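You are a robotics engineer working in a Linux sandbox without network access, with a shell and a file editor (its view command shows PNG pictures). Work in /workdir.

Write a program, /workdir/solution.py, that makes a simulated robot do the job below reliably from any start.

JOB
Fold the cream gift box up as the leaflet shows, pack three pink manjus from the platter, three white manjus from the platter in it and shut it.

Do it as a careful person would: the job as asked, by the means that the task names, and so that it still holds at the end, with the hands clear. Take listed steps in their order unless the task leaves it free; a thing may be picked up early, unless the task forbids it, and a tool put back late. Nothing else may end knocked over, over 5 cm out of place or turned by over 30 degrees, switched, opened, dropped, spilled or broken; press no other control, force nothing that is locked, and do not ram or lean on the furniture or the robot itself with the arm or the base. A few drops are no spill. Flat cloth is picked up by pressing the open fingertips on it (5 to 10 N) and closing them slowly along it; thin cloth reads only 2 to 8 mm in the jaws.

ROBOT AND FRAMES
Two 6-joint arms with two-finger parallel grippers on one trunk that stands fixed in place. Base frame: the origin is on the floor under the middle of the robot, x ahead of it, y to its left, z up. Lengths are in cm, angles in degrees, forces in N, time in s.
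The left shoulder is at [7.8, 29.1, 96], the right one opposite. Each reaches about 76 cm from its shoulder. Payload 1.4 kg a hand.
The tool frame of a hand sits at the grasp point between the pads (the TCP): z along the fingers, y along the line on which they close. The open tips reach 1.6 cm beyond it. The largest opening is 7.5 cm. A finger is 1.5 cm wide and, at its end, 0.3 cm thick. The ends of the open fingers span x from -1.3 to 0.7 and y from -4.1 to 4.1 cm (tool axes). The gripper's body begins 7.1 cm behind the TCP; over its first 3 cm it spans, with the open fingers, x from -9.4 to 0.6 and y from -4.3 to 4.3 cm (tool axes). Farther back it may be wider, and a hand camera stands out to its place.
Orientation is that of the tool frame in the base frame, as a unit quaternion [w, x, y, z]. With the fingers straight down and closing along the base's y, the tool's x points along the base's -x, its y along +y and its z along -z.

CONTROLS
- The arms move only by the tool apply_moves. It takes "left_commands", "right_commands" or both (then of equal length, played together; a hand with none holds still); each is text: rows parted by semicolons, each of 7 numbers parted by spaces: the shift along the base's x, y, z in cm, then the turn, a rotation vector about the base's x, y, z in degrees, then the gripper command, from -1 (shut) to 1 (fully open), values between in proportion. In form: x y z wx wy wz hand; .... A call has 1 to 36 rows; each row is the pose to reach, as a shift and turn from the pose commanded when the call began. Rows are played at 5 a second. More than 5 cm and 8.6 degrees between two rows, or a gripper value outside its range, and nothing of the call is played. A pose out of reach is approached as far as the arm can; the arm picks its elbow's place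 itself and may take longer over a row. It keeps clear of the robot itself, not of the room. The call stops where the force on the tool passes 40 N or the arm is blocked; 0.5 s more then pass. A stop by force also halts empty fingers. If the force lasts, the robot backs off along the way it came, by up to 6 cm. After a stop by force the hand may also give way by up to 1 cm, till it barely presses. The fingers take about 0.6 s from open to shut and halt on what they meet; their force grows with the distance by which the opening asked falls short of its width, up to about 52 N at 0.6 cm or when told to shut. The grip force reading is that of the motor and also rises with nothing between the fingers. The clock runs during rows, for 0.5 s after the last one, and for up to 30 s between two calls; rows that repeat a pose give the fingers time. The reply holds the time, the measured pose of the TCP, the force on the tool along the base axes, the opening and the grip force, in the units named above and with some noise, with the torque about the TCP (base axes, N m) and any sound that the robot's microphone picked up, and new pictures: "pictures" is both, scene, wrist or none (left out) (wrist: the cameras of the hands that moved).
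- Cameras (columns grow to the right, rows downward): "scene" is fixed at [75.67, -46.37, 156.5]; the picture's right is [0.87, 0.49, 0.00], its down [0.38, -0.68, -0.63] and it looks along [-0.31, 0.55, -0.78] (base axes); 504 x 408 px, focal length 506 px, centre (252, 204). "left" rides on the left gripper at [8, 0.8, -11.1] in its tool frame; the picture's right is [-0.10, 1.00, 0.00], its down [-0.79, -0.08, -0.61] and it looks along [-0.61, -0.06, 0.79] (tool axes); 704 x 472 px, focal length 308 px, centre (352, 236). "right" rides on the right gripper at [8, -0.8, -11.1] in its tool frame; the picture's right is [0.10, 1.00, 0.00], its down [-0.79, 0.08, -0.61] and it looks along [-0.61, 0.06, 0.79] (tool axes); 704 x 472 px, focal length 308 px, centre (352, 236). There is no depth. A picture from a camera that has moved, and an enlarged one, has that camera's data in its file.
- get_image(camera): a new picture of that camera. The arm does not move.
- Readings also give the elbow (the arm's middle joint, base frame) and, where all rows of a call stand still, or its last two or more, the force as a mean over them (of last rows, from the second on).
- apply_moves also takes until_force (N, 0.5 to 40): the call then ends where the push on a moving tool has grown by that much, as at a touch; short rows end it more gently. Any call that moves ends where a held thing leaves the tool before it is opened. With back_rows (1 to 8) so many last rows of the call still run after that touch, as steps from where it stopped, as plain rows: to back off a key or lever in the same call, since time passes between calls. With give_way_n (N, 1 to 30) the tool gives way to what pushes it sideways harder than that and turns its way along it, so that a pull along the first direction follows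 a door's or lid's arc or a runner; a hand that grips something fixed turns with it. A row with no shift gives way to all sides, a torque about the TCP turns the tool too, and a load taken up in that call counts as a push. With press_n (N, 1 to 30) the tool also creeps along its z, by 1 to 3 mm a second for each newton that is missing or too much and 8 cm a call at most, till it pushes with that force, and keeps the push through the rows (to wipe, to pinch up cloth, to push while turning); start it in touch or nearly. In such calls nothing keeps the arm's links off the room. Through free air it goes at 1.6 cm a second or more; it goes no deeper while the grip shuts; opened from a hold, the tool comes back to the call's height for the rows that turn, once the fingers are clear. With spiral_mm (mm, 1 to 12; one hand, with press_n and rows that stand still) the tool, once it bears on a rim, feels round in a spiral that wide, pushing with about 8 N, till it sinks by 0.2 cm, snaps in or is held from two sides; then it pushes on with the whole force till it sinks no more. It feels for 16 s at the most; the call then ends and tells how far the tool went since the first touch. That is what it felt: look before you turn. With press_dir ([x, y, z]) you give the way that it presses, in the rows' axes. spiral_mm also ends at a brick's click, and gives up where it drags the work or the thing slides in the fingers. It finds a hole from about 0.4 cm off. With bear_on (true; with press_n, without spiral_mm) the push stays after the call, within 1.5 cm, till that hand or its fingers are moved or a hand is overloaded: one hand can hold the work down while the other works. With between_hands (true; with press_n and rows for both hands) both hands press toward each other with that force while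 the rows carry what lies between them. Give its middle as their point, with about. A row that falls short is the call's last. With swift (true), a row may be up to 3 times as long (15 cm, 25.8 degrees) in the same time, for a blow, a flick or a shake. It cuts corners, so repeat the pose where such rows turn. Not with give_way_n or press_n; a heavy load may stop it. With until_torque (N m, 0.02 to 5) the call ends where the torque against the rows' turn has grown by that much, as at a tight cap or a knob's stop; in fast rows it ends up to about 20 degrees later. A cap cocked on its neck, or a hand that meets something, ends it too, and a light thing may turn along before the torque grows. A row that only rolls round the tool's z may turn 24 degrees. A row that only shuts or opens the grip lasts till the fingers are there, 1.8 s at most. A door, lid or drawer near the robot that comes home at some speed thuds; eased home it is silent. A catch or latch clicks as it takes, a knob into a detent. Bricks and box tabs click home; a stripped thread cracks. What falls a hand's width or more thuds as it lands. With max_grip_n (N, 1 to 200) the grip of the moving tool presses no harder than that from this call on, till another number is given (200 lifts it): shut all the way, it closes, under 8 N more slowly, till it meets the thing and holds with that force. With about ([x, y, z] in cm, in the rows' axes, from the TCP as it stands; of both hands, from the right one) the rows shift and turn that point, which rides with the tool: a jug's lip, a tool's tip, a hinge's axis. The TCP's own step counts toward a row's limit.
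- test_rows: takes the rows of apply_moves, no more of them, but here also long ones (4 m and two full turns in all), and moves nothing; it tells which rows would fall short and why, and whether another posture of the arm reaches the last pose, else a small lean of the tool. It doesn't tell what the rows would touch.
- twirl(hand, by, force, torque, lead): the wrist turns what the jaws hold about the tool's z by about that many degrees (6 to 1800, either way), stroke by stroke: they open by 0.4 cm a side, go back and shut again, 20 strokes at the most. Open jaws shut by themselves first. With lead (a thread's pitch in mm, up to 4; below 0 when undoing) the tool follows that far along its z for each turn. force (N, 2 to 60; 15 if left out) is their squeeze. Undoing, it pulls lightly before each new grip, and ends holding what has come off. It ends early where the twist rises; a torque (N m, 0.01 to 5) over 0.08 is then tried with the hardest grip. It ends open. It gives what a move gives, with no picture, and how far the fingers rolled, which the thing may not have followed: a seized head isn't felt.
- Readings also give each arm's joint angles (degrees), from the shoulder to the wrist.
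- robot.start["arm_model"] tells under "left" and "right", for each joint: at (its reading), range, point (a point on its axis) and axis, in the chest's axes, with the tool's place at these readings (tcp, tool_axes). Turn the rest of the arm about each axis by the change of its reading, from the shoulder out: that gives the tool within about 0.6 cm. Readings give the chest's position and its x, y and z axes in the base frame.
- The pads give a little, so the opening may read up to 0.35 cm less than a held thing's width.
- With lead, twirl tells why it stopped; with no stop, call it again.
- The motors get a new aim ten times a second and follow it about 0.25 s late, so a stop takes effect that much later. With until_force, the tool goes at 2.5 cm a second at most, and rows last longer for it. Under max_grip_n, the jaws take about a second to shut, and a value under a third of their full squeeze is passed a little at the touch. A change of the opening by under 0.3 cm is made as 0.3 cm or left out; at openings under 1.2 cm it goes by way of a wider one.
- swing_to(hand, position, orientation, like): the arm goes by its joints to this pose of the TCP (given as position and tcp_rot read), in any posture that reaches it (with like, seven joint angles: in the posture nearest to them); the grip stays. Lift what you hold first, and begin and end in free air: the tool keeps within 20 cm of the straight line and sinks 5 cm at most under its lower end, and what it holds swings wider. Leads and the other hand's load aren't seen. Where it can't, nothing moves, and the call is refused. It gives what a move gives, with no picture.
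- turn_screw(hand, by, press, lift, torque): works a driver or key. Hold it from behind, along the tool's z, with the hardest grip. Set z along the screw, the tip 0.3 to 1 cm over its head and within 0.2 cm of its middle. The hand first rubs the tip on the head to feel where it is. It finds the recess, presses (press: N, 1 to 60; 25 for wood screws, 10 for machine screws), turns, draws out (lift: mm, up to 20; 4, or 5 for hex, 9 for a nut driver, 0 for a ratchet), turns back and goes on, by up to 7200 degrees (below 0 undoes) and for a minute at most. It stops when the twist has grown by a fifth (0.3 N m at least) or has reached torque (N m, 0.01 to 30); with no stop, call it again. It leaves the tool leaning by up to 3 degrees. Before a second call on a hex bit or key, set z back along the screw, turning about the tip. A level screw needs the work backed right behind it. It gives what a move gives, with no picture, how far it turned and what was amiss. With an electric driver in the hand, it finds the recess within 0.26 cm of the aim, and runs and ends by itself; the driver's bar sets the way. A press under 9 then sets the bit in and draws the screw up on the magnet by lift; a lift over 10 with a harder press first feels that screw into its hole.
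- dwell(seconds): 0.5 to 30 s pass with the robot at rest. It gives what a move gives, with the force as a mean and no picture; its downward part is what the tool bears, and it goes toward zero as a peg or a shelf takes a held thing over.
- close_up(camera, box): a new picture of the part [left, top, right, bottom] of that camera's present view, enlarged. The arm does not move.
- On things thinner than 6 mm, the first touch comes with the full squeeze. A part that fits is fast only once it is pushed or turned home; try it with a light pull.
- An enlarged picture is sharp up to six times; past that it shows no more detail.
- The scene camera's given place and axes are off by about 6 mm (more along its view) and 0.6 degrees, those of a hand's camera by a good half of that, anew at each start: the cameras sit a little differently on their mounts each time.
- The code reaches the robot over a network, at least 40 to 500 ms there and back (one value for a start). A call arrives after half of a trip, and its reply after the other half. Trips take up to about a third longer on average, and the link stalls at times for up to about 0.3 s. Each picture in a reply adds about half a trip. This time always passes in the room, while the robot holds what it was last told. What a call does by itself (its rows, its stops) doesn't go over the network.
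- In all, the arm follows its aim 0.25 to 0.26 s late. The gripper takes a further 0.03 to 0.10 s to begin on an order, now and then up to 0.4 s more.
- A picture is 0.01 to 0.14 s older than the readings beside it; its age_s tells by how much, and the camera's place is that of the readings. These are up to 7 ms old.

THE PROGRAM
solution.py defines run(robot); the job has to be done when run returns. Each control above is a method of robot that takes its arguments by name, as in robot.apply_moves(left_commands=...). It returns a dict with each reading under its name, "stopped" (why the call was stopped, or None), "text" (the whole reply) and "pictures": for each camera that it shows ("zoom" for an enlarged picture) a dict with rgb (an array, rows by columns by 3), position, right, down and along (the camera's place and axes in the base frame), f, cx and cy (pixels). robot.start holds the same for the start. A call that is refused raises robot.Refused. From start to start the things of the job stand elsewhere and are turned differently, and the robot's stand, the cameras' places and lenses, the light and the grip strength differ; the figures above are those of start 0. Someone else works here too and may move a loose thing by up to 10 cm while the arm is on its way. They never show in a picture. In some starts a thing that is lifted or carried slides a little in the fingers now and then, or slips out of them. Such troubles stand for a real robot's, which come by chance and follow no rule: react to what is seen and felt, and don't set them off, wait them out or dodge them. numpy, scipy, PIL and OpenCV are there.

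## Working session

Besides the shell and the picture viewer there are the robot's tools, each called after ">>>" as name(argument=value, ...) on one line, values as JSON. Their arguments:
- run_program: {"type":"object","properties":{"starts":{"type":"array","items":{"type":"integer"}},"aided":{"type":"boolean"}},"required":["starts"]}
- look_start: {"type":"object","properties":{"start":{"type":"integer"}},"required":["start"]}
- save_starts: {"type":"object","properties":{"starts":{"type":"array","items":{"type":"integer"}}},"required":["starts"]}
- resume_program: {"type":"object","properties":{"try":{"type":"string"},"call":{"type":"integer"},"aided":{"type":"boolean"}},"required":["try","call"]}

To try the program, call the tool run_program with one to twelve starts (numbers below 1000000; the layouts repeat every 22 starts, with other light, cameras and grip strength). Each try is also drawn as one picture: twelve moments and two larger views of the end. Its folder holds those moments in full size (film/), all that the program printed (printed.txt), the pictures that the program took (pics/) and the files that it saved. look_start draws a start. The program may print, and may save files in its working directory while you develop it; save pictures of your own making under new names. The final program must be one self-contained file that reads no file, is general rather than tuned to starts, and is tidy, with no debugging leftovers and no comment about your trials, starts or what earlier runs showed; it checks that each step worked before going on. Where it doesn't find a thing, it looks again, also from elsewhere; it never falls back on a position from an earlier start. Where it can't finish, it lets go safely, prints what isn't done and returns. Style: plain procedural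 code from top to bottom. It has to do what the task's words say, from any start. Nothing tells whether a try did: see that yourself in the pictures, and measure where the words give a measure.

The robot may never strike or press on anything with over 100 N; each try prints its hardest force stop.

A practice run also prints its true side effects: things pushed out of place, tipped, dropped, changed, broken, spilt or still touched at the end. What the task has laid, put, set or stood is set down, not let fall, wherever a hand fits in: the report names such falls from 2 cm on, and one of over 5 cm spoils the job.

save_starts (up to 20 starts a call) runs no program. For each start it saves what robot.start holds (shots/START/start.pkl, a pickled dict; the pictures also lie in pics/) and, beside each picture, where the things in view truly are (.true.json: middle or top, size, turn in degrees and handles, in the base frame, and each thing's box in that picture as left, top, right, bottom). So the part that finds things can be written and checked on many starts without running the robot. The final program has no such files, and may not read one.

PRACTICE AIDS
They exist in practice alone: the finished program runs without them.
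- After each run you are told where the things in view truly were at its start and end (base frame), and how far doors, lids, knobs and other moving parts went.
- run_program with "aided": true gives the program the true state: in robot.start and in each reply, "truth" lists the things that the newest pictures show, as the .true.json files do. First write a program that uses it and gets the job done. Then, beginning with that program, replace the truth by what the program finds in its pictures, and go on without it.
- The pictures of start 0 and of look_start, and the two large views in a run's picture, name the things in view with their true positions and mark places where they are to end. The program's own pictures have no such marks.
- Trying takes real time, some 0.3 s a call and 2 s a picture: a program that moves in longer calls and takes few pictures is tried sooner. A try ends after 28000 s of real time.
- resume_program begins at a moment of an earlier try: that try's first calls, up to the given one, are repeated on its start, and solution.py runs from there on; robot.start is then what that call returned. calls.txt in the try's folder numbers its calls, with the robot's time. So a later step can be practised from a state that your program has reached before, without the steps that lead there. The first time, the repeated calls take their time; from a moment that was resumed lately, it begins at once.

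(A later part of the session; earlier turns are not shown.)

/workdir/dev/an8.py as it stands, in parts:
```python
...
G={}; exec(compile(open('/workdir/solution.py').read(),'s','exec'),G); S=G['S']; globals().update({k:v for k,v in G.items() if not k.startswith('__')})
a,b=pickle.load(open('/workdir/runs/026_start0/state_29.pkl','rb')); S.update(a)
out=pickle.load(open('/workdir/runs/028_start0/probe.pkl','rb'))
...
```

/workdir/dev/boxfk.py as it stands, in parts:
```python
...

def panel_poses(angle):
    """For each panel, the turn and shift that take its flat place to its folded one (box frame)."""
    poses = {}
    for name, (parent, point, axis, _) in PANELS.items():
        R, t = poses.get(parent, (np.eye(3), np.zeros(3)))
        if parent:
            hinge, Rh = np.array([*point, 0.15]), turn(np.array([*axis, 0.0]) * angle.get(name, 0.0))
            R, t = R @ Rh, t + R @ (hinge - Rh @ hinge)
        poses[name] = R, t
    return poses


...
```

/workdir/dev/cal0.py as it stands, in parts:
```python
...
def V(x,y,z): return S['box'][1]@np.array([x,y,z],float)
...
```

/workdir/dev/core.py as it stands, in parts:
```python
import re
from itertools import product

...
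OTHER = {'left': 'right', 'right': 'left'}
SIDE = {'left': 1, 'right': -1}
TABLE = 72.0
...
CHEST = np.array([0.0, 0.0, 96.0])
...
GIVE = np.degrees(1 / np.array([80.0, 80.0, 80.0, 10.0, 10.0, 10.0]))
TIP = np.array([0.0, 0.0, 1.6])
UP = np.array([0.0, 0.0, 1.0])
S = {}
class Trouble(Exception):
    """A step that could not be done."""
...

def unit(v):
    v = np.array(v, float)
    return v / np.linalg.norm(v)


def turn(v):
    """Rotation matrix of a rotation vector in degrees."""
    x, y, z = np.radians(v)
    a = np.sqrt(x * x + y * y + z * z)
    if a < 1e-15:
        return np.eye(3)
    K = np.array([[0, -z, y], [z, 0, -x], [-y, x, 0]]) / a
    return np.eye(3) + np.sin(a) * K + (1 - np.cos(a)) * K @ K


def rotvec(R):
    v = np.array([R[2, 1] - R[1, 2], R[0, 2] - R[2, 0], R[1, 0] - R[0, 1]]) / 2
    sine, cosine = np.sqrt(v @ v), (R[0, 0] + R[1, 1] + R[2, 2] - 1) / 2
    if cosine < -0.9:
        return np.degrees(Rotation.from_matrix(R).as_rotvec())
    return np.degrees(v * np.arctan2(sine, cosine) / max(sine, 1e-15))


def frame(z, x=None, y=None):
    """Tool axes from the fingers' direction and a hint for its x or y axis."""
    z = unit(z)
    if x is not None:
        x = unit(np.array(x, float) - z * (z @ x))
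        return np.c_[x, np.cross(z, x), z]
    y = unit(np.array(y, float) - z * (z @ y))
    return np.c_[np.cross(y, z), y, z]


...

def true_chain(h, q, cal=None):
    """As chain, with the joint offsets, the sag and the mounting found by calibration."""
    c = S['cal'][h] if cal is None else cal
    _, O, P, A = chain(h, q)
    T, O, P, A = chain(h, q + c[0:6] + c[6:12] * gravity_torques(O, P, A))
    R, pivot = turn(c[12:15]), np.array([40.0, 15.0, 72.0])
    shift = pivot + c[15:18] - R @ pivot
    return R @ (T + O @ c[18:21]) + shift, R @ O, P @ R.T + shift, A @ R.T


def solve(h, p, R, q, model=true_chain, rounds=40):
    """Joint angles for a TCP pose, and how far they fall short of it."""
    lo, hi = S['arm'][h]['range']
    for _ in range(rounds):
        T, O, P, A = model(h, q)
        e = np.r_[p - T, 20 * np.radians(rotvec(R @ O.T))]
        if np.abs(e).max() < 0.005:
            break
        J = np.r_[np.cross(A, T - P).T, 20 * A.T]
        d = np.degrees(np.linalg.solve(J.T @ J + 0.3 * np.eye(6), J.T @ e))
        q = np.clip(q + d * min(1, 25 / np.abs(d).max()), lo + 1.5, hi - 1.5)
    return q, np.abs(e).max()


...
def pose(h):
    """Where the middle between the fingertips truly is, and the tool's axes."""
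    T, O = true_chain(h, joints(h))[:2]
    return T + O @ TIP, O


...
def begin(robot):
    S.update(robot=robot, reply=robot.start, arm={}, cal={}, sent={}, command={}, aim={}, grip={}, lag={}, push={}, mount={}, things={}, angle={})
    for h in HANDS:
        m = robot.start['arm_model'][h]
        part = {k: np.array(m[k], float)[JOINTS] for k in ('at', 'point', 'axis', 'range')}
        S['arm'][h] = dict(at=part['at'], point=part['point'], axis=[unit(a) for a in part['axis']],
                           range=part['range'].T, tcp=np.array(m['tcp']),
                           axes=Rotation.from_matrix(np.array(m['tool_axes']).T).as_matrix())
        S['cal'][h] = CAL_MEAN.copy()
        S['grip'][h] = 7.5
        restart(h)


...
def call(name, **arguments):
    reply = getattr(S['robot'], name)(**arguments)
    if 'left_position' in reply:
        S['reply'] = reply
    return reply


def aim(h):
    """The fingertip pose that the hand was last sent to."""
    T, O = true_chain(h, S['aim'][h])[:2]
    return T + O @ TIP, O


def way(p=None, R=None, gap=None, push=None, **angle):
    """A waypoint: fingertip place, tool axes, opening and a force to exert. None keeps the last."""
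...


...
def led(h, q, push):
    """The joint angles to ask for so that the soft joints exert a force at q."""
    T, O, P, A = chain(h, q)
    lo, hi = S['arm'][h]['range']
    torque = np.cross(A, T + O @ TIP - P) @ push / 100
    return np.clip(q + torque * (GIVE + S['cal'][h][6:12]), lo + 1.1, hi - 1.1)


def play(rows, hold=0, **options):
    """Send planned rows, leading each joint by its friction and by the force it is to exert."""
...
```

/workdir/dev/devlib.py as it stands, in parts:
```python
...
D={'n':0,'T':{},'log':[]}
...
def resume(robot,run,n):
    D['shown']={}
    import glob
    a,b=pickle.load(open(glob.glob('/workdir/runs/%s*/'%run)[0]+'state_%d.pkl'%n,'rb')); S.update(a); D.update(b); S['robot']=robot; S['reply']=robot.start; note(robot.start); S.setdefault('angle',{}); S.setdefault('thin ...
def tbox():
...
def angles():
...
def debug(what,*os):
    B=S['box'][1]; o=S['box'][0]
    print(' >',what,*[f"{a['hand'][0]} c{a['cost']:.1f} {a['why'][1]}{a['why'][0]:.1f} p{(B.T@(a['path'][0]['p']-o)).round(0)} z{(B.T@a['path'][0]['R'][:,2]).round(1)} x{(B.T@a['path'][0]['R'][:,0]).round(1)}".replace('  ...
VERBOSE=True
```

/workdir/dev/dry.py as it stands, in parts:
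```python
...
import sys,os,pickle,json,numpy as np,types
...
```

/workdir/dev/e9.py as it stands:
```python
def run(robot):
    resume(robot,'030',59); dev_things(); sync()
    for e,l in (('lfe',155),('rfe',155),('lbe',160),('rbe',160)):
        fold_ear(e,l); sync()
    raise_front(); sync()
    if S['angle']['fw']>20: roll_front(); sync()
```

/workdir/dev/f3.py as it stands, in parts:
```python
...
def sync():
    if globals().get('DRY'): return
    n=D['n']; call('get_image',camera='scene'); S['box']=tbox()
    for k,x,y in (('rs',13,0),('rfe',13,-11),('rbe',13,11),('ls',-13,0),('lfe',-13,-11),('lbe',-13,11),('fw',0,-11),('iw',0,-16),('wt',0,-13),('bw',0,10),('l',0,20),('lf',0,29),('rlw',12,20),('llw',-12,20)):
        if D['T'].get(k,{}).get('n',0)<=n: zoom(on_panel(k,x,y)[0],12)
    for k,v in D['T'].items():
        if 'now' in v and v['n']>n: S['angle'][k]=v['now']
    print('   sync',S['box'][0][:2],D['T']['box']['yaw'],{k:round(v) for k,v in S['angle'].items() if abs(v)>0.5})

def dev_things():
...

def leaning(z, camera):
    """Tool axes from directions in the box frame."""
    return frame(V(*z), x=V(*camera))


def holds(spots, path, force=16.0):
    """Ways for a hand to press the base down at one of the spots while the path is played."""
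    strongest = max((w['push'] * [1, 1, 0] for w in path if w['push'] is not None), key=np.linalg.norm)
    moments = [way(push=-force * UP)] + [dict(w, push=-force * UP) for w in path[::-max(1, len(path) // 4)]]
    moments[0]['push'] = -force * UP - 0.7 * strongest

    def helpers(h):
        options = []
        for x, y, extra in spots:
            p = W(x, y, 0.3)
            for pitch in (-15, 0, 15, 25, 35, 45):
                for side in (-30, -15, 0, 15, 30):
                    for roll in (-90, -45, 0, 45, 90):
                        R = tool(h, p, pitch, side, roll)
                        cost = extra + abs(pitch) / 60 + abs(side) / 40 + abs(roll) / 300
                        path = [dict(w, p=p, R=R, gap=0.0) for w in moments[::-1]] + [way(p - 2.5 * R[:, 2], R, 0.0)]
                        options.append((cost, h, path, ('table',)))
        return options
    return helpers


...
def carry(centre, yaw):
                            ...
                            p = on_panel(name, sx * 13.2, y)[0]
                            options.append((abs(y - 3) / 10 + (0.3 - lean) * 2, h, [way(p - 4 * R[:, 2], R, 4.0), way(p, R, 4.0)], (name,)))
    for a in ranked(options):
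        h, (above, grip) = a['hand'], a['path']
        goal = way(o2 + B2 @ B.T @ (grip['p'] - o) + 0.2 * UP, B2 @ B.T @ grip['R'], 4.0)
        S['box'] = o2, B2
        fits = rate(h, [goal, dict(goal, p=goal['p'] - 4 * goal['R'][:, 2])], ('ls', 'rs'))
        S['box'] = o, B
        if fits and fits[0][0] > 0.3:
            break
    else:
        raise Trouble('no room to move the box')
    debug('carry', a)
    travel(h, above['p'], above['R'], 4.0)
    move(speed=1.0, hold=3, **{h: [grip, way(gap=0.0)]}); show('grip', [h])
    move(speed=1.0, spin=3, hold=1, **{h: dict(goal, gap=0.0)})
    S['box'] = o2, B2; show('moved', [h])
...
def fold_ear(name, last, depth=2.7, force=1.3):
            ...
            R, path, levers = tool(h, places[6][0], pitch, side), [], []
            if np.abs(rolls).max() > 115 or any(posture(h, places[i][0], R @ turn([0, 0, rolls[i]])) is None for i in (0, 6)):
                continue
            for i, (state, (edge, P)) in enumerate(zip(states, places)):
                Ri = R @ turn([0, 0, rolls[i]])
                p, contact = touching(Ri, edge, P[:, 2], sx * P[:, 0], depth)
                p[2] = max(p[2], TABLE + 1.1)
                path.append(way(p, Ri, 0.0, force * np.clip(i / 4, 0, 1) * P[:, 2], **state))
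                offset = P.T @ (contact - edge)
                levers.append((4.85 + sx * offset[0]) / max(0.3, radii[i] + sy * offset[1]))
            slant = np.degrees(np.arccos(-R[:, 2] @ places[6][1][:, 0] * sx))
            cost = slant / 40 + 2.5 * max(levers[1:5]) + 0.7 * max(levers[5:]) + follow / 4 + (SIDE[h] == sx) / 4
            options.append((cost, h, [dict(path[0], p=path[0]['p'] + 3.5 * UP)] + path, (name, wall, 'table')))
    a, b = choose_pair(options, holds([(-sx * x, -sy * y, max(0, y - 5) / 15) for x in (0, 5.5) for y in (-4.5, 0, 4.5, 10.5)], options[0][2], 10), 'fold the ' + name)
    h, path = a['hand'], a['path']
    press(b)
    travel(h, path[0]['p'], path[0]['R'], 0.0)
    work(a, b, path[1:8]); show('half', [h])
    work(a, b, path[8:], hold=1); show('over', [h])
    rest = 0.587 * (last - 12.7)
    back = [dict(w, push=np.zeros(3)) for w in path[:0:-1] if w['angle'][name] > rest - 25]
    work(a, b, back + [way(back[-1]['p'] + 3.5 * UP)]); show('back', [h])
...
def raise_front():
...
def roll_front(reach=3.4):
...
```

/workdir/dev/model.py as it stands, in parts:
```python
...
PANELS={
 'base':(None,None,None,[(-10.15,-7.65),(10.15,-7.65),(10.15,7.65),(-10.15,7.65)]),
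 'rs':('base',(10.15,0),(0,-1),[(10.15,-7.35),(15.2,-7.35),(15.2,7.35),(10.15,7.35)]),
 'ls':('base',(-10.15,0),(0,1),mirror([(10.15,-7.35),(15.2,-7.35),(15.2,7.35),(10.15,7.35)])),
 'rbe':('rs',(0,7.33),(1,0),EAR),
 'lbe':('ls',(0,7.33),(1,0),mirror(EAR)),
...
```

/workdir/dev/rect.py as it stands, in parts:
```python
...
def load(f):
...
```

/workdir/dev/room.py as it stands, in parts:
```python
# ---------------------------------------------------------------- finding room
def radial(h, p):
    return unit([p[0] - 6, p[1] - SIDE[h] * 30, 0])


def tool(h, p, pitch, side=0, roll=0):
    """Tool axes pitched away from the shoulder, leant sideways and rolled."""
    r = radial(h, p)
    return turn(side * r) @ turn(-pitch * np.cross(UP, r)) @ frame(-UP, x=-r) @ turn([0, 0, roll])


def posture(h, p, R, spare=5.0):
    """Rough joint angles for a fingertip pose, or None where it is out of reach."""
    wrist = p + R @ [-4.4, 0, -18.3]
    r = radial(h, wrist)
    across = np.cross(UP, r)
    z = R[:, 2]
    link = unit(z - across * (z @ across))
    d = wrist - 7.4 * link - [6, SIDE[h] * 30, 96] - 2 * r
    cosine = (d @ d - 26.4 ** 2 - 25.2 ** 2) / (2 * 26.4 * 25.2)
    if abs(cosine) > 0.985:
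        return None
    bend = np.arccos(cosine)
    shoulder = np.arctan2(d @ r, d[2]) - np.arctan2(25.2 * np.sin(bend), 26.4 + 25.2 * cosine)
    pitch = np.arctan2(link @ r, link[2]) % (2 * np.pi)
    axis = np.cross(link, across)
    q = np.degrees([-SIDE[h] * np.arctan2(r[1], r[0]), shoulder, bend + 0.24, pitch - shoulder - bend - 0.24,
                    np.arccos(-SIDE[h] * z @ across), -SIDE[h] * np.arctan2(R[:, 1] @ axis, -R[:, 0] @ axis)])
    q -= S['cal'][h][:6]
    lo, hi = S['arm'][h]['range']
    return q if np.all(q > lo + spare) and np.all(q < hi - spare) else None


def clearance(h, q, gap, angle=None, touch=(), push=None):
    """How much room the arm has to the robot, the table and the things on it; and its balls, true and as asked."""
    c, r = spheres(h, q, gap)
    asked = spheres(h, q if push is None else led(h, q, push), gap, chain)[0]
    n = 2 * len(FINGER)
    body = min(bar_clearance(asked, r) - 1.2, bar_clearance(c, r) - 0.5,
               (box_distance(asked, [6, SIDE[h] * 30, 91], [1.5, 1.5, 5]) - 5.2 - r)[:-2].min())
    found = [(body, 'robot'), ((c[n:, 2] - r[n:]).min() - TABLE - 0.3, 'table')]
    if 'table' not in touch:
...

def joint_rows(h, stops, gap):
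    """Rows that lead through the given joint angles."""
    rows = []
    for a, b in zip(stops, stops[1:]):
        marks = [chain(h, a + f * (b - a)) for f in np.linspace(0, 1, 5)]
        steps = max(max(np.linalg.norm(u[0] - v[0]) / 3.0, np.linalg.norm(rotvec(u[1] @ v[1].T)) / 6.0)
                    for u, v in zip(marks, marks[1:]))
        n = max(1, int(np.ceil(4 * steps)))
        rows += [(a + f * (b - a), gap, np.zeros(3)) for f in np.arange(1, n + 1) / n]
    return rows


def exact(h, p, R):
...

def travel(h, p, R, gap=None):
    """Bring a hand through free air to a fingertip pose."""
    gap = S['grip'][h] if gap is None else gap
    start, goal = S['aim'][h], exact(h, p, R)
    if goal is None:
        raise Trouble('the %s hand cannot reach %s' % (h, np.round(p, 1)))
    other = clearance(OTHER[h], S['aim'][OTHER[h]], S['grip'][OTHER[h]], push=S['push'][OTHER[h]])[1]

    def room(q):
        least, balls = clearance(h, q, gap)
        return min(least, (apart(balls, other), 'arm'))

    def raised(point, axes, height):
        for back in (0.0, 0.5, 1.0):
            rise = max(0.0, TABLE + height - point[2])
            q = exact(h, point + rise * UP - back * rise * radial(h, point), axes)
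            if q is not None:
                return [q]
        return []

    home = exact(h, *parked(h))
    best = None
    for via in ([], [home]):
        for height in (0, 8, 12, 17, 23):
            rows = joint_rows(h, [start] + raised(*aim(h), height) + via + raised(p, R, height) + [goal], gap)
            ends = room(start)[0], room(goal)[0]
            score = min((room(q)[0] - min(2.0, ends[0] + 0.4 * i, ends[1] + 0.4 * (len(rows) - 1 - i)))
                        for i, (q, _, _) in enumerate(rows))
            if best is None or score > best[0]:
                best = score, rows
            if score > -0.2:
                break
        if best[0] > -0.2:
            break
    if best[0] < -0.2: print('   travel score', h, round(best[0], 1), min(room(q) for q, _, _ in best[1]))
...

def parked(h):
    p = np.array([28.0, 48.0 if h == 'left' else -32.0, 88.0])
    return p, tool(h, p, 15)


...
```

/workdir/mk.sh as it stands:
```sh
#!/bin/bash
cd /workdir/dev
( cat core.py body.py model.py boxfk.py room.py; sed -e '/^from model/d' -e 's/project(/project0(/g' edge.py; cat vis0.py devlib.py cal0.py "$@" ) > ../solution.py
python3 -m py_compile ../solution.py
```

```bash
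cd /workdir/dev; python3 - <<'E'
s=open('core.py').read()
a=s.index('def unit('); b=s.index('def rotvec(')
s=s[:a]+'''def unit(v):
    v = np.array(v, float)
    return v / np.sqrt(dot(v, v))[..., None]


def dot(a, b):
    return (a * b).sum(-1)


def cross(a, b):
    return apply(skew(a), b)


def skew(v):
    return (v @ SKEW).reshape(*v.shape[:-1], 3, 3)


def apply(R, v):
    return (R @ np.asarray(v, float)[..., None])[..., 0]


def turn(v):
    """Rotation matrices of rotation vectors in degrees."""
    v = np.radians(v)
    K, a = skew(v), np.sqrt(dot(v, v) + 1e-16)[..., None, None]
    return np.eye(3) + np.sin(a) / a * K + 2 * (np.sin(a / 2) / a) ** 2 * K @ K


'''+s[b:]
s=s.replace("S = {}\n","SKEW = np.cross(np.eye(3), np.eye(3)[:, None]).reshape(3, 9)\nS = {}\n",1)
a=s.index('def frame('); b=s.index('def solve(')
s=s[:a]+'''def frame(z, x):
    """Tool axes from the fingers' direction and a hint for its x axis."""
    z = unit(z)
    x = unit(x - z * dot(z, x)[..., None])
    return np.stack([x, cross(z, x), z + 0 * x], -1)


# ---------------------------------------------------------------- arm model

def chain(h, q):
    """Nominal TCP, tool axes, joint points and joint axes at one or many sets of angles."""
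    m = S['arm'][h]
    R = turn(m['axis'] * (q - m['at'])[..., None])
    for j in range(1, 6):
        R[..., j, :, :] = R[..., j - 1, :, :] @ R[..., j, :, :]
    links = apply(R, np.diff(m['point'], axis=0, append=[m['tcp']]))
    ends = CHEST + m['point'][0] + np.cumsum(links, -2)
    return ends[..., 5, :], R[..., 5, :, :] @ m['axes'], ends - links, apply(R, m['axis'])


def gravity_torques(O, P, A):
    centres = MASS_PLACES @ P
    centres[..., 4, :] += 4 * O[..., 2]
    return cross(A, MASSES @ centres - MASSES.sum(1)[:, None] * P)[..., 2] * -1


def true_chain(h, q, cal=None):
    """As chain, with the joint offsets, the sag and the mounting found by calibration."""
    c = S['cal'][h] if cal is None else cal
    T, O, P, A = chain(h, q + c[0:6] + c[6:12] * gravity_torques(*chain(h, q)[1:]))
    R, pivot = turn(c[12:15]), np.array([40.0, 15.0, 72.0])
    shift = pivot + c[15:18] - R @ pivot
    return (T + O @ c[18:21]) @ R.T + shift, R @ O, P @ R.T + shift, A @ R.T


'''+s[b:]
s=s.replace("TIP = np.array","MASSES = np.triu(np.ones((6, 6)))[:, 1:] * [0.137, 0.098, 0.044, 0.039, 0.088]\nMASS_PLACES = (np.eye(6)[1:] + np.eye(6)[[2, 3, 3, 4, 5]]) / 2\nTIP = np.array",1)
s=s.replace("axis=[unit(a) for a in part['axis']],","axis=unit(part['axis']),")
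s=s.replace("np.cross(A, T - P)","cross(A, T - P)")
s=s.replace("torque = np.cross(A, T + O @ TIP - P) @ push / 100","torque = apply(cross(A, (T + O @ TIP)[..., None, :] - P), push) / 100")
open('core_new.py','w').write(s)
import pickle,numpy as np,time
A={};B={}
exec(open('core.py').read(),A); exec(s,B)
a,b=pickle.load(open('/workdir/runs/026_start0/state_29.pkl','rb'))
A['S'].update(a); B['S'].update(pickle.loads(pickle.dumps(a)))
for h in ('left','right'): B['S']['arm'][h]['axis']=np.array(B['S']['arm'][h]['axis'])
q=a['aim']['left']
print([np.abs(x-y).max() for x,y in zip(A['true_chain']('left',q),B['true_chain']('left',q))], np.abs(A['led']('left',q,np.array([3.,4,5]))-B['led']('left',np.array([q,q]),np.array([[3.,4,5]]*2))[1]).max())
for M in (A,B):
    t=time.time(); [M['true_chain']('left',q) for _ in range(1000)]; print(time.time()-t)
Q=np.array([q]*13); t=time.time(); [B['true_chain']('left',Q) for _ in range(1000)]; print(time.time()-t)
E
```

```text
[np.float64(7.105427357601002e-15), np.float64(1.1102230246251565e-16), np.float64(1.4210854715202004e-14), np.float64(2.220446049250313e-16)] 7.105427357601002e-15
0.21651840209960938
0.09815549850463867
0.1483311653137207
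```

```bash
cd /workdir/dev; mv core_new.py core.py; sed -i 's/^from itertools import product/from functools import lru_cache\nfrom itertools import product/' core.py
sed -i "s/S.setdefault('things',{});/S.setdefault('things',{}); [m.update(axis=np.array(m['axis'])) for m in S['arm'].values()];/" devlib.py
cat > body.py <<'E'

# ---------------------------------------------------------------- the hand as balls (x, [y,] z, radius in tool axes)
FINGER = np.array([(0.45, 1.45, 0.11), (-0.4, 1.45, 0.11), (0.3, 0, 0.25), (-1.7, 0, 0.25), (0.25, -1.3, 0.37),
                   (-1.3, -1.3, 0.37), (-2.8, -1.3, 0.37), (0, -3, 0.7), (-2, -3, 0.7), (-3.9, -3, 0.7),
                   (-0.5, -5.9, 1.2), (-2.5, -5.5, 1.2), (-4.5, -5.1, 1.2), (-6.5, -5.7, 1.1), (-8.5, -6.2, 1.0)])
HAND = np.array([(x, s * r, z, r) for s in (1, -1) for x, z, r in FINGER]
                + [(x, y, -8.2, 1.3) for x in (-0.5, -3, -5.7, -8.3) for y in (-3.2, -1.1, 1.1, 3.2)]
                + [(-4.4, 0, z, 3.0) for z in (-11, -14, -17, -20)] + [(-7.8, 0, -10.3, 1.4)]
                + [(x, 0, -12.3, 0.8) for x in (0, 2, 4, 6)] + [(8.7, 0, -12.2, 1.9)])
ON_FINGER = np.arange(len(HAND) + 6) < 2 * len(FINGER)
SLIDE = np.outer(np.sign(HAND[:, 1]) * ON_FINGER[:-6], [0, 0.5, 0])
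RADII = np.r_[HAND[:, 3], 3.8, 4.0, 4.5, 4.5, 5, 5]
BULK = [10, 14, 25, 29, 30, 33, 42, 45, 47, 49, 52, 55, 56, 57, 59]


def balls(h, q, gap, model=true_chain):
    """Centres of the balls that make up the hand and the forearm."""
    T, O, P, _ = model(h, q)
    local = HAND[:, :3] + np.asarray(gap)[..., None, None] * SLIDE
    wrist, z = P[..., 4, :], O[..., 2]
    motor = wrist + 2 * unit(cross(z, cross(wrist - P[..., 5, :], z)))
    forearm = P[..., 3:4, :] + np.linspace(0, 1, 5)[:, None] * (P[..., 2:3, :] - P[..., 3:4, :])
    return np.concatenate([T[..., None, :] + local @ O.swapaxes(-1, -2), motor[..., None, :], forearm], -2)


def box_distance(points, half):
    d = np.maximum(np.abs(points) - half, 0)
    return np.sqrt(dot(d, d))
E
python3 - <<'E'
s=open('room.py').read()
a=s.index('def radial('); b=s.index('def joint_rows(')
s=s[:a]+'''def radial(h, p):
    return unit((p - [6, SIDE[h] * 30, 0]) * [1, 1, 0])


def tool(h, p, pitch, side=0, roll=0):
    """Tool axes pitched away from the shoulder, leant sideways and rolled."""
    r = radial(h, p)
    return turn(side * r) @ turn(-pitch * cross(UP, r)) @ frame(-UP, -r) @ turn(np.multiply.outer(roll, UP))


def posture(h, p, R, spare=5.0):
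    """Rough joint angles for fingertip poses, or None where one of them is out of reach."""
    wrist, z = p + R @ [-4.4, 0, -18.3], R[..., 2]
    r = radial(h, wrist)
    across = cross(UP, r)
    link = unit(z - across * dot(z, across)[..., None])
    d = wrist - 7.4 * link - [6, SIDE[h] * 30, 96] - 2 * r
    cosine = (dot(d, d) - 26.4 ** 2 - 25.2 ** 2) / (2 * 26.4 * 25.2)
    if np.abs(cosine).max() > 0.985:
        return None
    bend = np.arccos(cosine)
    shoulder = np.arctan2(dot(d, r), d[..., 2]) - np.arctan2(25.2 * np.sin(bend), 26.4 + 25.2 * cosine)
    pitch = np.arctan2(dot(link, r), link[..., 2]) % (2 * np.pi)
    axis = cross(link, across)
    q = np.stack([-SIDE[h] * np.arctan2(r[..., 1], r[..., 0]), shoulder, bend + 0.24, pitch - shoulder - bend - 0.24,
                  np.arccos(-SIDE[h] * dot(z, across)),
                  -SIDE[h] * np.arctan2(dot(R[..., 1], axis), -dot(R[..., 0], axis))], -1)
    q = np.degrees(q) - S['cal'][h][:6]
    lo, hi = S['arm'][h]['range']
    return q if np.all(q > lo + spare) and np.all(q < hi - spare) else None


@lru_cache(maxsize=512)
def slabs(angles):
    """Axes and middles of the panels in the box frame."""
    poses = panel_poses(dict(angles))
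    return np.array([R for R, _ in poses.values()]), np.array([t + R @ MIDDLES[k] for k, (R, t) in poses.items()])


def clearance(h, q, gap, angles=({},), touch=(), push=None):
    """The room that the arm has to the robot, the table and the things on it at each posture; and its balls."""
    true, asked = balls(h, q, gap), balls(h, q if push is None else led(h, q, push), gap, chain)
    free = {False: -RADII, True: 99 * ON_FINGER - RADII}
    room = {'robot': np.minimum(box_distance(asked - BAR[0], BAR[1]) - 1.2, box_distance(true - BAR[0], BAR[1]) - 0.5) - RADII,
            'post': (box_distance(asked - [6, SIDE[h] * 30, 91], [1.5, 1.5, 5]) - 5.2 - RADII)[:, :-2],
            'table': true[..., 2] - TABLE + free['table' in touch]}
    for name, (centre, axes, half) in S['things'].items():
        room[name] = box_distance((true - centre) @ axes, half) + free[name in touch]
    room = {name: r.min(-1) for name, r in room.items()}
    if 'box' in S:
        o, B = S['box']
        R, t = map(np.array, zip(*[slabs(tuple({**S['angle'], **angle}.items())) for angle in angles]))
        away = box_distance((((true - o) @ B)[:, None] - t[:, :, None]) @ R, HALVES[:, None]) - RADII
        flat = (R[..., 2, 2] > 0.99) & (t[..., 2] < 0.5) & ('table' in touch)
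        away += 99 * (flat | [name in touch for name in PANELS])[..., None] * ON_FINGER
        room.update(zip(PANELS, away.min(-1).T))
    WHY[0] = min((r.min(), k) for k, r in room.items())
    return np.min(list(room.values()), 0), np.array([true, asked])


def apart(a, b, some=slice(None)):
    """The room between two arms, for each posture of the second."""
    a, b, r = a[:, :, some], b[:, :, some], RADII[some]
    gaps = [(cdist(b[i].reshape(-1, 3), a[i].reshape(-1, 3)) - np.tile(r, a.shape[1])).min(1) for i in (0, 1)]
    return (np.minimum(*gaps).reshape(-1, len(r)) - r).min(1) - 0.7


def rate(h, path, touch):
    """The least room along a path, and the balls that the arm fills on it."""
    q = posture(h, np.array([w['p'] for w in path]), np.array([w['R'] for w in path]))
    if q is None:
        return -99.0, None
    push = np.array([np.zeros(3) if w['push'] is None else w['push'] for w in path])
    room, filled = clearance(h, q, [w['gap'] for w in path], [w['angle'] for w in path], touch, push)
    return room.min(), filled


def ranked(options, enough=1.5, keep=200):
    """Options (cost, hand, path, what may be touched) that have room, best first by room less cost."""
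    found = []
    for cost, h, path, touch in sorted(options, key=lambda o: o[0]):
        room, filled = rate(h, path, touch)
        if room > -0.3:
            found.append(dict(cost=cost, hand=h, path=path, room=min(room, enough), balls=filled, why=WHY[0]))
        if len(found) >= keep:
            break
    return sorted(found, key=lambda o: o['cost'] - o['room'])


def choose(options, what):
    found = ranked(options)
    if not found:
        raise Trouble('no room to ' + what)
    debug(what, found[0])
    return found[0]


def choose_pair(options, helpers, what, extra=lambda a, b: 0.0):
    """The best working path together with a place for the other hand."""
    best, support = (-99.0,), {}
    for a in ranked(options):
        h = OTHER[a['hand']]
        if h not in support:
            support[h] = ranked(helpers(h), keep=600)
        if a['room'] - a['cost'] <= best[0] or not support[h]:
            continue
        bounds = apart(a['balls'][:, ::-3], np.stack([b['balls'][:, -2] for b in support[h]], 1), BULK)
        for b, bound in zip(support[h], bounds):
            room, cost = min(a['room'], b['room']), a['cost'] + b['cost']
            if bound > -0.3 and min(room, bound) - cost > best[0] and min(room, bound) - cost - extra(a, b) > best[0]:
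                room = min(room, apart(a['balls'], b['balls'][:, -3:]).min())
                if room > -0.3:
                    best = max(best, (room - cost - extra(a, b), a, b), key=lambda o: o[0])
    if len(best) == 1:
        raise Trouble('no room to ' + what)
    debug(what, *best[1:])
    return best[1:]


'''+s[b:]
s=s.replace("def radial(h, p):","BAR = np.array([(4, 0, 83.9), (12, 42, 2.4)])\nWHY = [0]\n\n\ndef radial(h, p):",1)
a=s.index('def travel('); b=s.index('def parked(')
s=s[:a]+'''def travel(h, p, R, gap=None):
    """Bring a hand through free air to a fingertip pose."""
    gap = S['grip'][h] if gap is None else gap
    start, goal, k = S['aim'][h], exact(h, p, R), OTHER[h]
    if goal is None:
        raise Trouble('the %s hand cannot reach %s' % (h, np.round(p, 1)))
    other = clearance(k, S['aim'][k][None], S['grip'][k], push=S['push'][k])[1]

    def raised(point, axes, height):
        rise = max(0.0, TABLE + height - point[2])
        found = (exact(h, point + rise * UP - back * rise * radial(h, point), axes) for back in (0.0, 0.5, 1.0))
        return [q for q in found if q is not None][:1]

    best = -99.0, None
    for via, height in product(([], [exact(h, *parked(h))]), (0, 8, 12, 17, 23)):
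        rows = joint_rows(h, [start] + raised(*aim(h), height) + via + raised(p, R, height) + [goal], gap)
        room, filled = clearance(h, np.array([start] + [row[0] for row in rows]), gap)
        room, steps = np.minimum(room, apart(other, filled)), 0.4 * np.arange(len(room))
        score = (room - np.minimum(2.0, np.minimum(room[0] + steps, room[-1] + steps[::-1]))).min()
        best = max(best, (score, rows), key=lambda o: o[0])
        if score > -0.2:
            break
    if best[0] < -0.2: print('   travel score', h, round(best[0], 1))
    play({h: best[1]})


'''+s[b:]
open('room.py','w').write(s)
s=open('boxfk.py').read()
a=s.index('SLABS ='); b=s.index('def panel_poses')
s=s[:a]+'''MIDDLES = {name: np.r_[(np.min(v[3], 0) + np.max(v[3], 0)) / 2, 0.15] for name, v in PANELS.items()}
HALVES = np.array([np.r_[np.ptp(v[3], axis=0) / 2, 0.15] for v in PANELS.values()])


'''+s[b:]
open('boxfk.py','w').write(s)
s=open('f3.py').read()
s=s.replace("    moments = [way(push=-force * UP)] + [dict(w, push=-force * UP) for w in path[::-max(1, len(path) // 4)]]\n    moments[0]['push'] = -force * UP - 0.7 * strongest",
"    moments = [dict(w, push=-force * UP) for w in path[::-max(1, len(path) // 4)]] + [way(push=-force * UP - 0.7 * strongest)]")
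s=s.replace("for w in moments[::-1]]","for w in moments]")
s=s.replace("if fits and fits[0][0] > 0.3:","if fits[0] > 0.3:")
s=s.replace("for y in (-4.5, 0, 4.5, 10.5)]","for y in (-10.5, -4.5, 0, 4.5, 10.5)]").replace("max(0, y - 5) / 15","max(0, abs(y) - 5) / 15")
s=s.replace("frame(V(*z), x=V(*camera))","frame(V(*z), V(*camera))")
open('f3.py','w').write(s)
s=open('devlib.py').read()
s=s.replace("{apart(os[0]['balls'],os[1]['balls']):.1f}","{apart(os[0]['balls'],os[1]['balls']).min():.1f}")
open('devlib.py','w').write(s)
E
cd ..; ./mk.sh f3.py e9.py; cd dev; time OMP_NUM_THREADS=1 python3 dry.py 0
```

```text
 > fold the lfe l c3.6 robot1.4 p[-17. -10.  5.] z[-0.1 -0.4 -0.9] x[-0.6 0.7 -0.2] r c1.5 rfe1.3 p[ 5. -11.  0.] z[-0.2 0.7 -0.7] x[-0.2 -0.7 -0.7] apart 1.3
 > fold the rfe r c2.7 lfe4.2 p[ 17. -10.  5.] z[-0.  0.3 -0.9] x[1. 0.2 0.1] l c0.0 rs2.0 p[-0. 5. 0.] z[ 0. 0. -1.] x[-0.9 -0.4 0. ] apart 2.4
 > fold the lbe l c2.4 leaflet4.3 p[-17. 10.  5.] z[ 0.2 -0.3 -0.9] x[-0.5 -0.8 0.2] r c0.1 rfe3.1 p[ 0. -4. 0.] z[ 0. 0. -1.] x[-0.6 -0.8 0. ] apart 2.5
 > fold the rbe l c3.8 rbe3.1 p[18. 10. 5.] z[ 0.3 -0.3 -0.9] x[ 0.5 -0.7 0.4] r c0.2 rfe2.5 p[ 0. -4. 0.] z[-0.  0.3 -1. ] x[ 0.1 -1. -0.3] apart 1.6
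 > raise the front r c0.2 rfe2.3 p[ 3. -16.  3.] z[ 0.  0.1 -1. ] x[-1. -0. 0.] l c0.8 lbe1.3 p[-3. 2. 0.] z[ 0.1 -0.2 -1. ] x[-0.4 -0.9 0.2] apart 1.4
 > roll the front r c0.0 base1.0 p[ 0. -17.  5.] z[ 0. 0. -1.] x[-1. -0. 0.] l c0.4 lbe0.7 p[-6. 1. 0.] z[ 0.1 -0.2 -1. ] x[-0.9 -0.4 0. ] apart 1.5
dry ok 124
real	0m16.736s
user	0m16.414s
sys	0m0.292s
```

>>> resume_program(try="030_start0", call=59, aided=true)

```text
start 0: the program ran to its end; ended at 443 s after 119 calls; force stops 0; side effects: none; picture: runs/033_start0/film.png
truly, at the start (base frame, cm): cream gift box middle [40.8, 15.8, 72.1], turned -46.0 degrees; pink manju middle [63.1, 0.9, 74.2], turned -45.0 degrees; cream gift box inside top [40.9, 16.0, 72.3], turned -46.0 degrees; pink manju middle [57.6, -4.6, 74.2], turned -45.0 degrees; pink manju middle [52.1, -10.1, 74.2], turned -45.0 degrees; white manju middle [57.8, -15.8, 74.2], turned -45.0 degrees; white manju middle [63.3, -10.2, 74.2], turned -45.0 degrees; white manju middle [68.8, -4.7, 74.2], turned -45.0 degrees; cream gift box left front ear middle [24.6, 17.9, 72.1], turned to -0.0 degrees (shut 90.0, open 0.0); cream gift box front wall middle [33.4, 8.8, 72.1], turned to -0.0 degrees (shut 90.0, open 0.0); cream gift box wall top middle [31.3, 6.8, 72.1], turned to -0.0 degrees (shut 90.0, open 0.0); cream gift box left side middle [32.0, 25.0, 72.1], turned to 0.0 degrees (shut 90.0, open 0.0); cream gift box inner wall middle [29.3, 4.8, 72.1], turned to -0.0 degrees (shut 90.0, open 0.0); cream gift box right front ear middle [42.2, -0.4, 72.1], turned to -0.0 degrees (shut 90.0, open 0.0); cream gift box left back ear middle [39.3, 32.1, 72.1], turned to 0.0 degrees (shut 90.0, open 0.0); cream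 gift box back wall middle [48.2, 22.9, 72.1], turned to -0.0 degrees (shut 90.0, open 0.0)
truly, at the end (base frame, cm): cream gift box middle [38.8, 13.1, 72.2], turned -45.0 degrees; pink manju middle [63.1, 0.9, 74.2], turned -45.0 degrees; cream gift box inside top [38.9, 13.2, 72.3], turned -45.0 degrees; pink manju middle [57.6, -4.6, 74.2], turned -45.0 degrees; pink manju middle [52.1, -10.1, 74.2], turned -45.0 degrees; white manju middle [57.8, -15.8, 74.2], turned -45.0 degrees; white manju middle [63.3, -10.2, 74.2], turned -45.0 degrees; white manju middle [68.8, -4.7, 74.2], turned -45.0 degrees; cream gift box left lid wing middle [44.7, 35.7, 72.2], turned to 0.0 degrees (shut 90.0, open 0.0); cream gift box left back ear middle [37.9, 24.6, 75.7], turned to 84.5 degrees (shut 90.0, open 0.0); cream gift box left side middle [30.7, 21.0, 74.4], turned to 63.3 degrees (shut 90.0, open 0.0); cream gift box right front ear middle [39.6, -2.0, 74.5], turned to 1.0 degrees (shut 90.0, open 0.0); cream gift box lid middle [52.8, 27.3, 72.2], turned to -0.0 degrees (shut 90.0, open 0.0); cream gift box back wall middle [46.0, 20.4, 72.2], turned to 0.0 degrees (shut 90.0, open 0.0); cream gift box left front ear middle [23.6, 13.7, 74.4], turned to 0.7 degrees (shut 90.0, open 0.0); cream gift box inner wall middle [27.6, 1.7, 72.2], turned to -0.7 degrees (shut 90.0, open 0.0)
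truly, parts that move: cream gift box left front ear turns from 90 (shut) to 0 (open) degrees: -0 at the start, -1 to 0.7 on the way, 0.7 at the end; cream gift box front wall turns from 90 (shut) to 0 (open) degrees: -0 at the start, -0 to 2 on the way, 1 at the end; cream gift box wall top turns from 90 (shut) to 0 (open) degrees: -0 at the start, -1 to 7 on the way, -1 at the end; cream gift box left side turns from 90 (shut) to 0 (open) degrees: 0 at the start, 0 to 77 on the way, 63.3 at the end; cream gift box inner wall turns from 90 (shut) to 0 (open) degrees: -0 at the start, -0.7 to 6.4 on the way, -0.7 at the end; cream gift box right front ear turns from 90 (shut) to 0 (open) degrees: -0 at the start, -0.9 to 1 on the way, 1 at the end; cream gift box left back ear turns from 90 (shut) to 0 (open) degrees: 0 at the start, -1.1 to 161.4 on the way, 84.5 at the end; cream gift box back wall turns from 90 (shut) to 0 (open) degrees: -0 at the start, -0 to -0 on the way, 0 at the end
=65 rbe=158 box[0.  0.  0.1] -45 t0
[120] back L [6.37 10.03 6.32] e[-0.07 0.08 0.1 ] r1 F[-1. 0. -1.] g0.00 rbe=83 box[0.  0.  0.1] -45 t0
   sync [38.8 13.1] -45.0 {'ls': 63, 'lfe': 1, 'rfe': 1, 'lbe': 84, 'rs': 80, 'rbe': 86}
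 > raise the front r c0.2 rfe1.9 p[ 3. -16.  3.] z[ 0.  0.1 -1. ] x[-1. -0. 0.] l c0.8 lbe1.3 p[-3. 1. 0.] z[ 0.1 -0.2 -1. ] x[-0.4 -0.9 0.2] apart 1.5
[134] in R [2.68 -14.33  0.22] e[0.18 0.65 -0. ] r2 F[-0. -10.  5.] g6.60  box[0.  0.  0.1] -45 t0
[135] 5 R [2.42 -14.15  1.95] e[-0.08 0.76 0.4 ] r2 F[1. -9. -1.] g6.60 fw=2 wt=7 iw=6 box[0.  0.  0.1] -45 t0
[136] 25 R [2.46 -9.08 7.41] e[-0.04 4.24 1.81] r9 F[-1. -1. 0.] g6.51 fw=1 wt=-1 iw=-1 box[0.  0.  0.1] -45 t0
[137] up R [2.44 -1.5  9.99] e[-0.06 2.37 0.63] r6 F[0. -3. 0.] g6.51  box[0.  0.  0.1] -45 t0
[138] back R [2.55 -13.53 10.4 ] e[0.05 -0.07 -0.02] r0 F[1. -1. -1.] g6.51  box[0.  0.  0.1] -45 t0
   sync [38.8 13.1] -45.0 {'ls': 63, 'lfe': 1, 'rfe': 1, 'lbe': 84, 'iw': -1, 'rs': 80, 'rbe': 86, 'fw': 45}
 > roll the front r c0.0 base1.0 p[ 0. -17.  5.] z[ 0. 0. -1.] x[-1. -0. 0.] l c0.7 rbe1.1 p[-3. 4. 0.] z[ 0.1 -0.2 -1. ] x[-0.9 -0.4 0. ] apart 1.4
[152] 92 R [-0.06 -5.49 9.35] e[-0.06 2.14 0.14] r5 F[-0. -3. -0.] g1.89  box[0.  0.  0.1] -45 t0
[153] (94, 17) R [0.21 -3.86 8.32] e[0.21 3.09 -0.33] r6 F[-1. 2. -0.] g3.28  box[0.  0.  0.1] -45 t0
[155] (94, 27) R [0.39 -4.22 6.55] e[0.39 2.26 -1.21] r5 F[-0. -0. 1.] g4.25  box[0.  0.  0.1] -45 t0
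[156] (93, 37) R [0.36 -5.88 4.7 ] e[0.36 0.37 -1.98] r1 F[1. -2. -0.] g4.53  box[0.  0.  0.1] -45 t0
[158] (92, 46) R [0.78 -7.05 3.35] e[0.78 -0.97 -2.27] r3 F[0. 0. 1.] g5.15  box[0.  0.  0.1] -45 t0
[159] (90, 55) R [0.55 -7.47 1.99] e[0.55 -1.45 -2.63] r4 F[-0. 1. 0.] g4.33  box[0.  0.  0.1] -45 t0
[161] (90, 64) R [0.64 -7.34 1.3 ] e[0.64 -1.31 -2.27] r3 F[-0. -0. 1.] g3.54  box[0.  0.  0.1] -45 t0
[162] (90, 73) R [0.53 -7.34 1.04] e[0.53 -0.96 -1.68] r3 F[-0. -1. -0.] g2.86  box[0.  0.  0.1] -45 t0
[164] (90, 82) R [0.12 -7.39 1.13] e[0.12 -0.54 -0.99] r1 F[0. 3. -0.] g1.87  box[0.  0.  0.1] -45 t0
[165] (90, 90) R [-0.03 -7.39 1.52] e[-0.03 -0.09 -0.33] r0 F[-1. 2. 0.] g0.97  box[0.  0.  0.1] -45 t0
[167] squeeze R [-0.03 -7.53 1.6 ] e[-0.03 -0.23 -0.25] r0 F[0. -1. -1.] g0.00  box[0.  0.  0.1] -45 t0
[168] off R [-0.08 -7.38 7.8 ] e[-0.08 -0.07 -0.05] r0 F[-0. 4. -2.] g2.99  box[0.  0.  0.1] -45 t0
   sync [38.8 13.1] -45.0 {'ls': 63, 'lfe': 1, 'rfe': 1, 'lbe': 84, 'iw': -1, 'rs': 90, 'rbe': 86, 'fw': 90, 'wt': 90}
```

```bash
cd /workdir; head -17 runs/033_start0/printed.txt | cut -c1-170
```

```text
   sync [38.6 13. ] -44.0 {'ls': 68, 'lfe': -1, 'rfe': -1, 'lbe': -1, 'rs': 80}
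 > fold the lfe l c3.2 ls1.5 p[-18. -10.  5.] z[-0.3 -0.4 -0.9] x[-0.9 0.3 0.2] r c1.3 rfe0.7 p[ 5. -10.  0.] z[-0.  0.7 -0.7] x[-0.7 -0.5 -0.5] apart 1.8
[70] half L [-7.62 -12.62  3.22] e[-0.  0.39 -0.16] r2 F[-2. -0. 1.] g0.00 ls=73 lbe=-1 rs=73 box[0.1 0.1 0.2] -45 t0
[71] over L [-9.93 -3.35 3.41] e[-0.89 0.28 0.04] r2 F[1. -0. -0.] g0.00  box[0.1 0.1 0.2] -45 t0
[72] back L [-9.1 -14.35  6.55] e[0.23 -0.13 0.09] r1 F[-0. -0. -1.] g0.00  box[0.1 0.1 0.2] -45 t0
   sync [38.8 13.1] -45.0 {'ls': 73, 'lfe': 1, 'rfe': -1, 'lbe': -1, 'rs': 80}
 > fold the rfe r c2.7 rfe2.8 p[ 18. -10.  5.] z[ 0.4 0.4 -0.9] x[0.9 0.2 0.5] l c0.0 rs2.1 p[-0. 4. 0.] z[ 0. 0. -1.] x[-0.9 -0.4 0. ] apart 1.7
[86] half R [5.74 -7.83 3.17] e[-0.27 0.85 0.41] r2 F[-1. 0. -0.] g0.00 rfe=1 rs=68 box[0.  0.  0.1] -45 t0
[87] over R [8.67 -3.79 3.02] e[0.44 -0.09 -0.02] r1 F[-0. -2. 2.] g0.00  box[0.  0.  0.1] -45 t0
[88] back R [6.99 -10.77  6.39] e[0.03 0.12 0.16] r0 F[-1. 1. -2.] g0.00  box[0.  0.  0.1] -45 t0
   sync [38.8 13.1] -45.0 {'ls': 73, 'lfe': 1, 'rfe': 1, 'lbe': -1, 'rs': 80}
 > fold the lbe l c2.4 leaflet3.8 p[-17. 10.  5.] z[ 0.2 -0.3 -0.9] x[-0.5 -0.8 0.2] r c0.1 rs4.1 p[ 0. -4. 0.] z[ 0. 0. -1.] x[-0.6 -0.8 0. ] apart 2.4
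[102] half L [-6.49 8.3  3.21] e[-0.11 -0.54 0.09] r1 F[0. 3. -1.] g0.00 ls=77 lbe=87 box[0.  0.  0.1] -45 t0
[103] over L [-9.18 3.04 3.19] e[-0.41 -0.49 0.16] r1 F[2. 1. -1.] g0.00 ls=63 lbe=161 box[0.  0.  0.1] -45 t0
[104] back L [-6.78 9.98 6.61] e[-0.02 0.04 0.06] r1 F[0. -1. -1.] g0.00 lbe=84 box[0.  0.  0.1] -45 t0
   sync [38.8 13.1] -45.0 {'ls': 63, 'lfe': 1, 'rfe': 1, 'lbe': 84, 'rs': 80}
 > fold the rbe l c3.7 lbe4.5 p[15. 11. 5.] z[ 0.3 -0.3 -0.9] x[-0.2 0.9 -0.4] r c0.4 ls2.0 p[-6. -5. 0.] z[-0.1 0.3 -1. ] x[ 0.9 -0.5 -0.2] apart 2.6
```

```bash
cd /workdir/dev; python3 - <<'E'
s=open('f3.py').read()
s=s.replace("""                offset = P.T @ (contact - edge)
                levers.append((4.85 + sx * offset[0]) / max(0.3, radii[i] + sy * offset[1]))
""","""                levers.append((edge - p) @ P[:, 2] + 1.5 * max(0, sy * P[:, 1] @ Ri[:, 0]) * (i < 5))
""")
s=s.replace("cost = slant / 40 + 2.5 * max(levers[1:5]) + 0.7 * max(levers[5:]) + follow / 4","cost = slant / 40 + 2 * max(levers[1:5]) + 0.8 * max(levers[5:]) + follow / 4")
a=s.index("    n=D['n']; call('get_image'"); b=s.index("    print('   sync'")
s=s[:a]+"""    call('get_image',camera='scene'); S['box']=tbox()
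    for k,v in D['T'].items():
        if 'now' in v: S['angle'][k]=v['now']
"""+s[b:]
open('f3.py','w').write(s)
E
cat > e9.py <<'E'
def run(robot):
    resume(robot,'030',59); dev_things(); sync()
    for e,l in (('lfe',155),('rfe',155),('lbe',160),('rbe',160)):
        fold_ear(e,l); sync()
    if min(S['angle']['lfe'],S['angle']['rfe'])>50:
        raise_front(); sync()
        if S['angle']['fw']>20: roll_front(); sync()
E
cd ..; ./mk.sh f3.py e9.py; cd dev; time OMP_NUM_THREADS=1 python3 dry.py 0
```

```text
 > fold the lfe l c8.0 robot0.6 p[-15. -11.  5.] z[ 0.2 -0.4 -0.9] x[-0.7 0.6 -0.4] r c0.6 rs0.9 p[ 6. -4. 0.] z[-0.  0.4 -0.9] x[-0.7 -0.7 -0.3] apart 0.7
 > fold the rfe r c5.2 platter5.3 p[ 14. -11.  5.] z[-0.  0.2 -1. ] x[-1.  0.2 0. ] l c0.0 rs2.0 p[-0. 5. 0.] z[ 0. 0. -1.] x[-0.9 -0.4 0. ] apart 2.2
 > fold the lbe l c2.6 ls5.0 p[-14. 11.  5.] z[ 0.4 -0.2 -0.9] x[ 0.1 -0.9 0.3] r c0.2 rs3.1 p[6. 0. 0.] z[-0.  0.3 -1. ] x[ 0. -1. -0.3] apart 2.6
 > fold the rbe l c5.4 rbe5.4 p[14. 11. 5.] z[ 0.1 0.3 -1. ] x[-0.3 -0.9 -0.3] r c0.9 robot1.6 p[ 0. -10.  0.] z[-0.  0.3 -1. ] x[ 1.  0.2 -0. ] apart 2.3
 > raise the front r c0.2 rfe2.3 p[ 3. -16.  3.] z[ 0.  0.1 -1. ] x[-1. -0. 0.] l c0.8 lbe1.3 p[-3. 2. 0.] z[ 0.1 -0.2 -1. ] x[-0.4 -0.9 0.2] apart 1.4
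 > roll the front r c0.0 base1.0 p[ 0. -17.  5.] z[ 0. 0. -1.] x[-1. -0. 0.] l c0.4 lbe0.7 p[-6. 1. 0.] z[ 0.1 -0.2 -1. ] x[-0.9 -0.4 0. ] apart 1.5
dry ok 124
real	0m17.425s
user	0m17.008s
sys	0m0.304s
```

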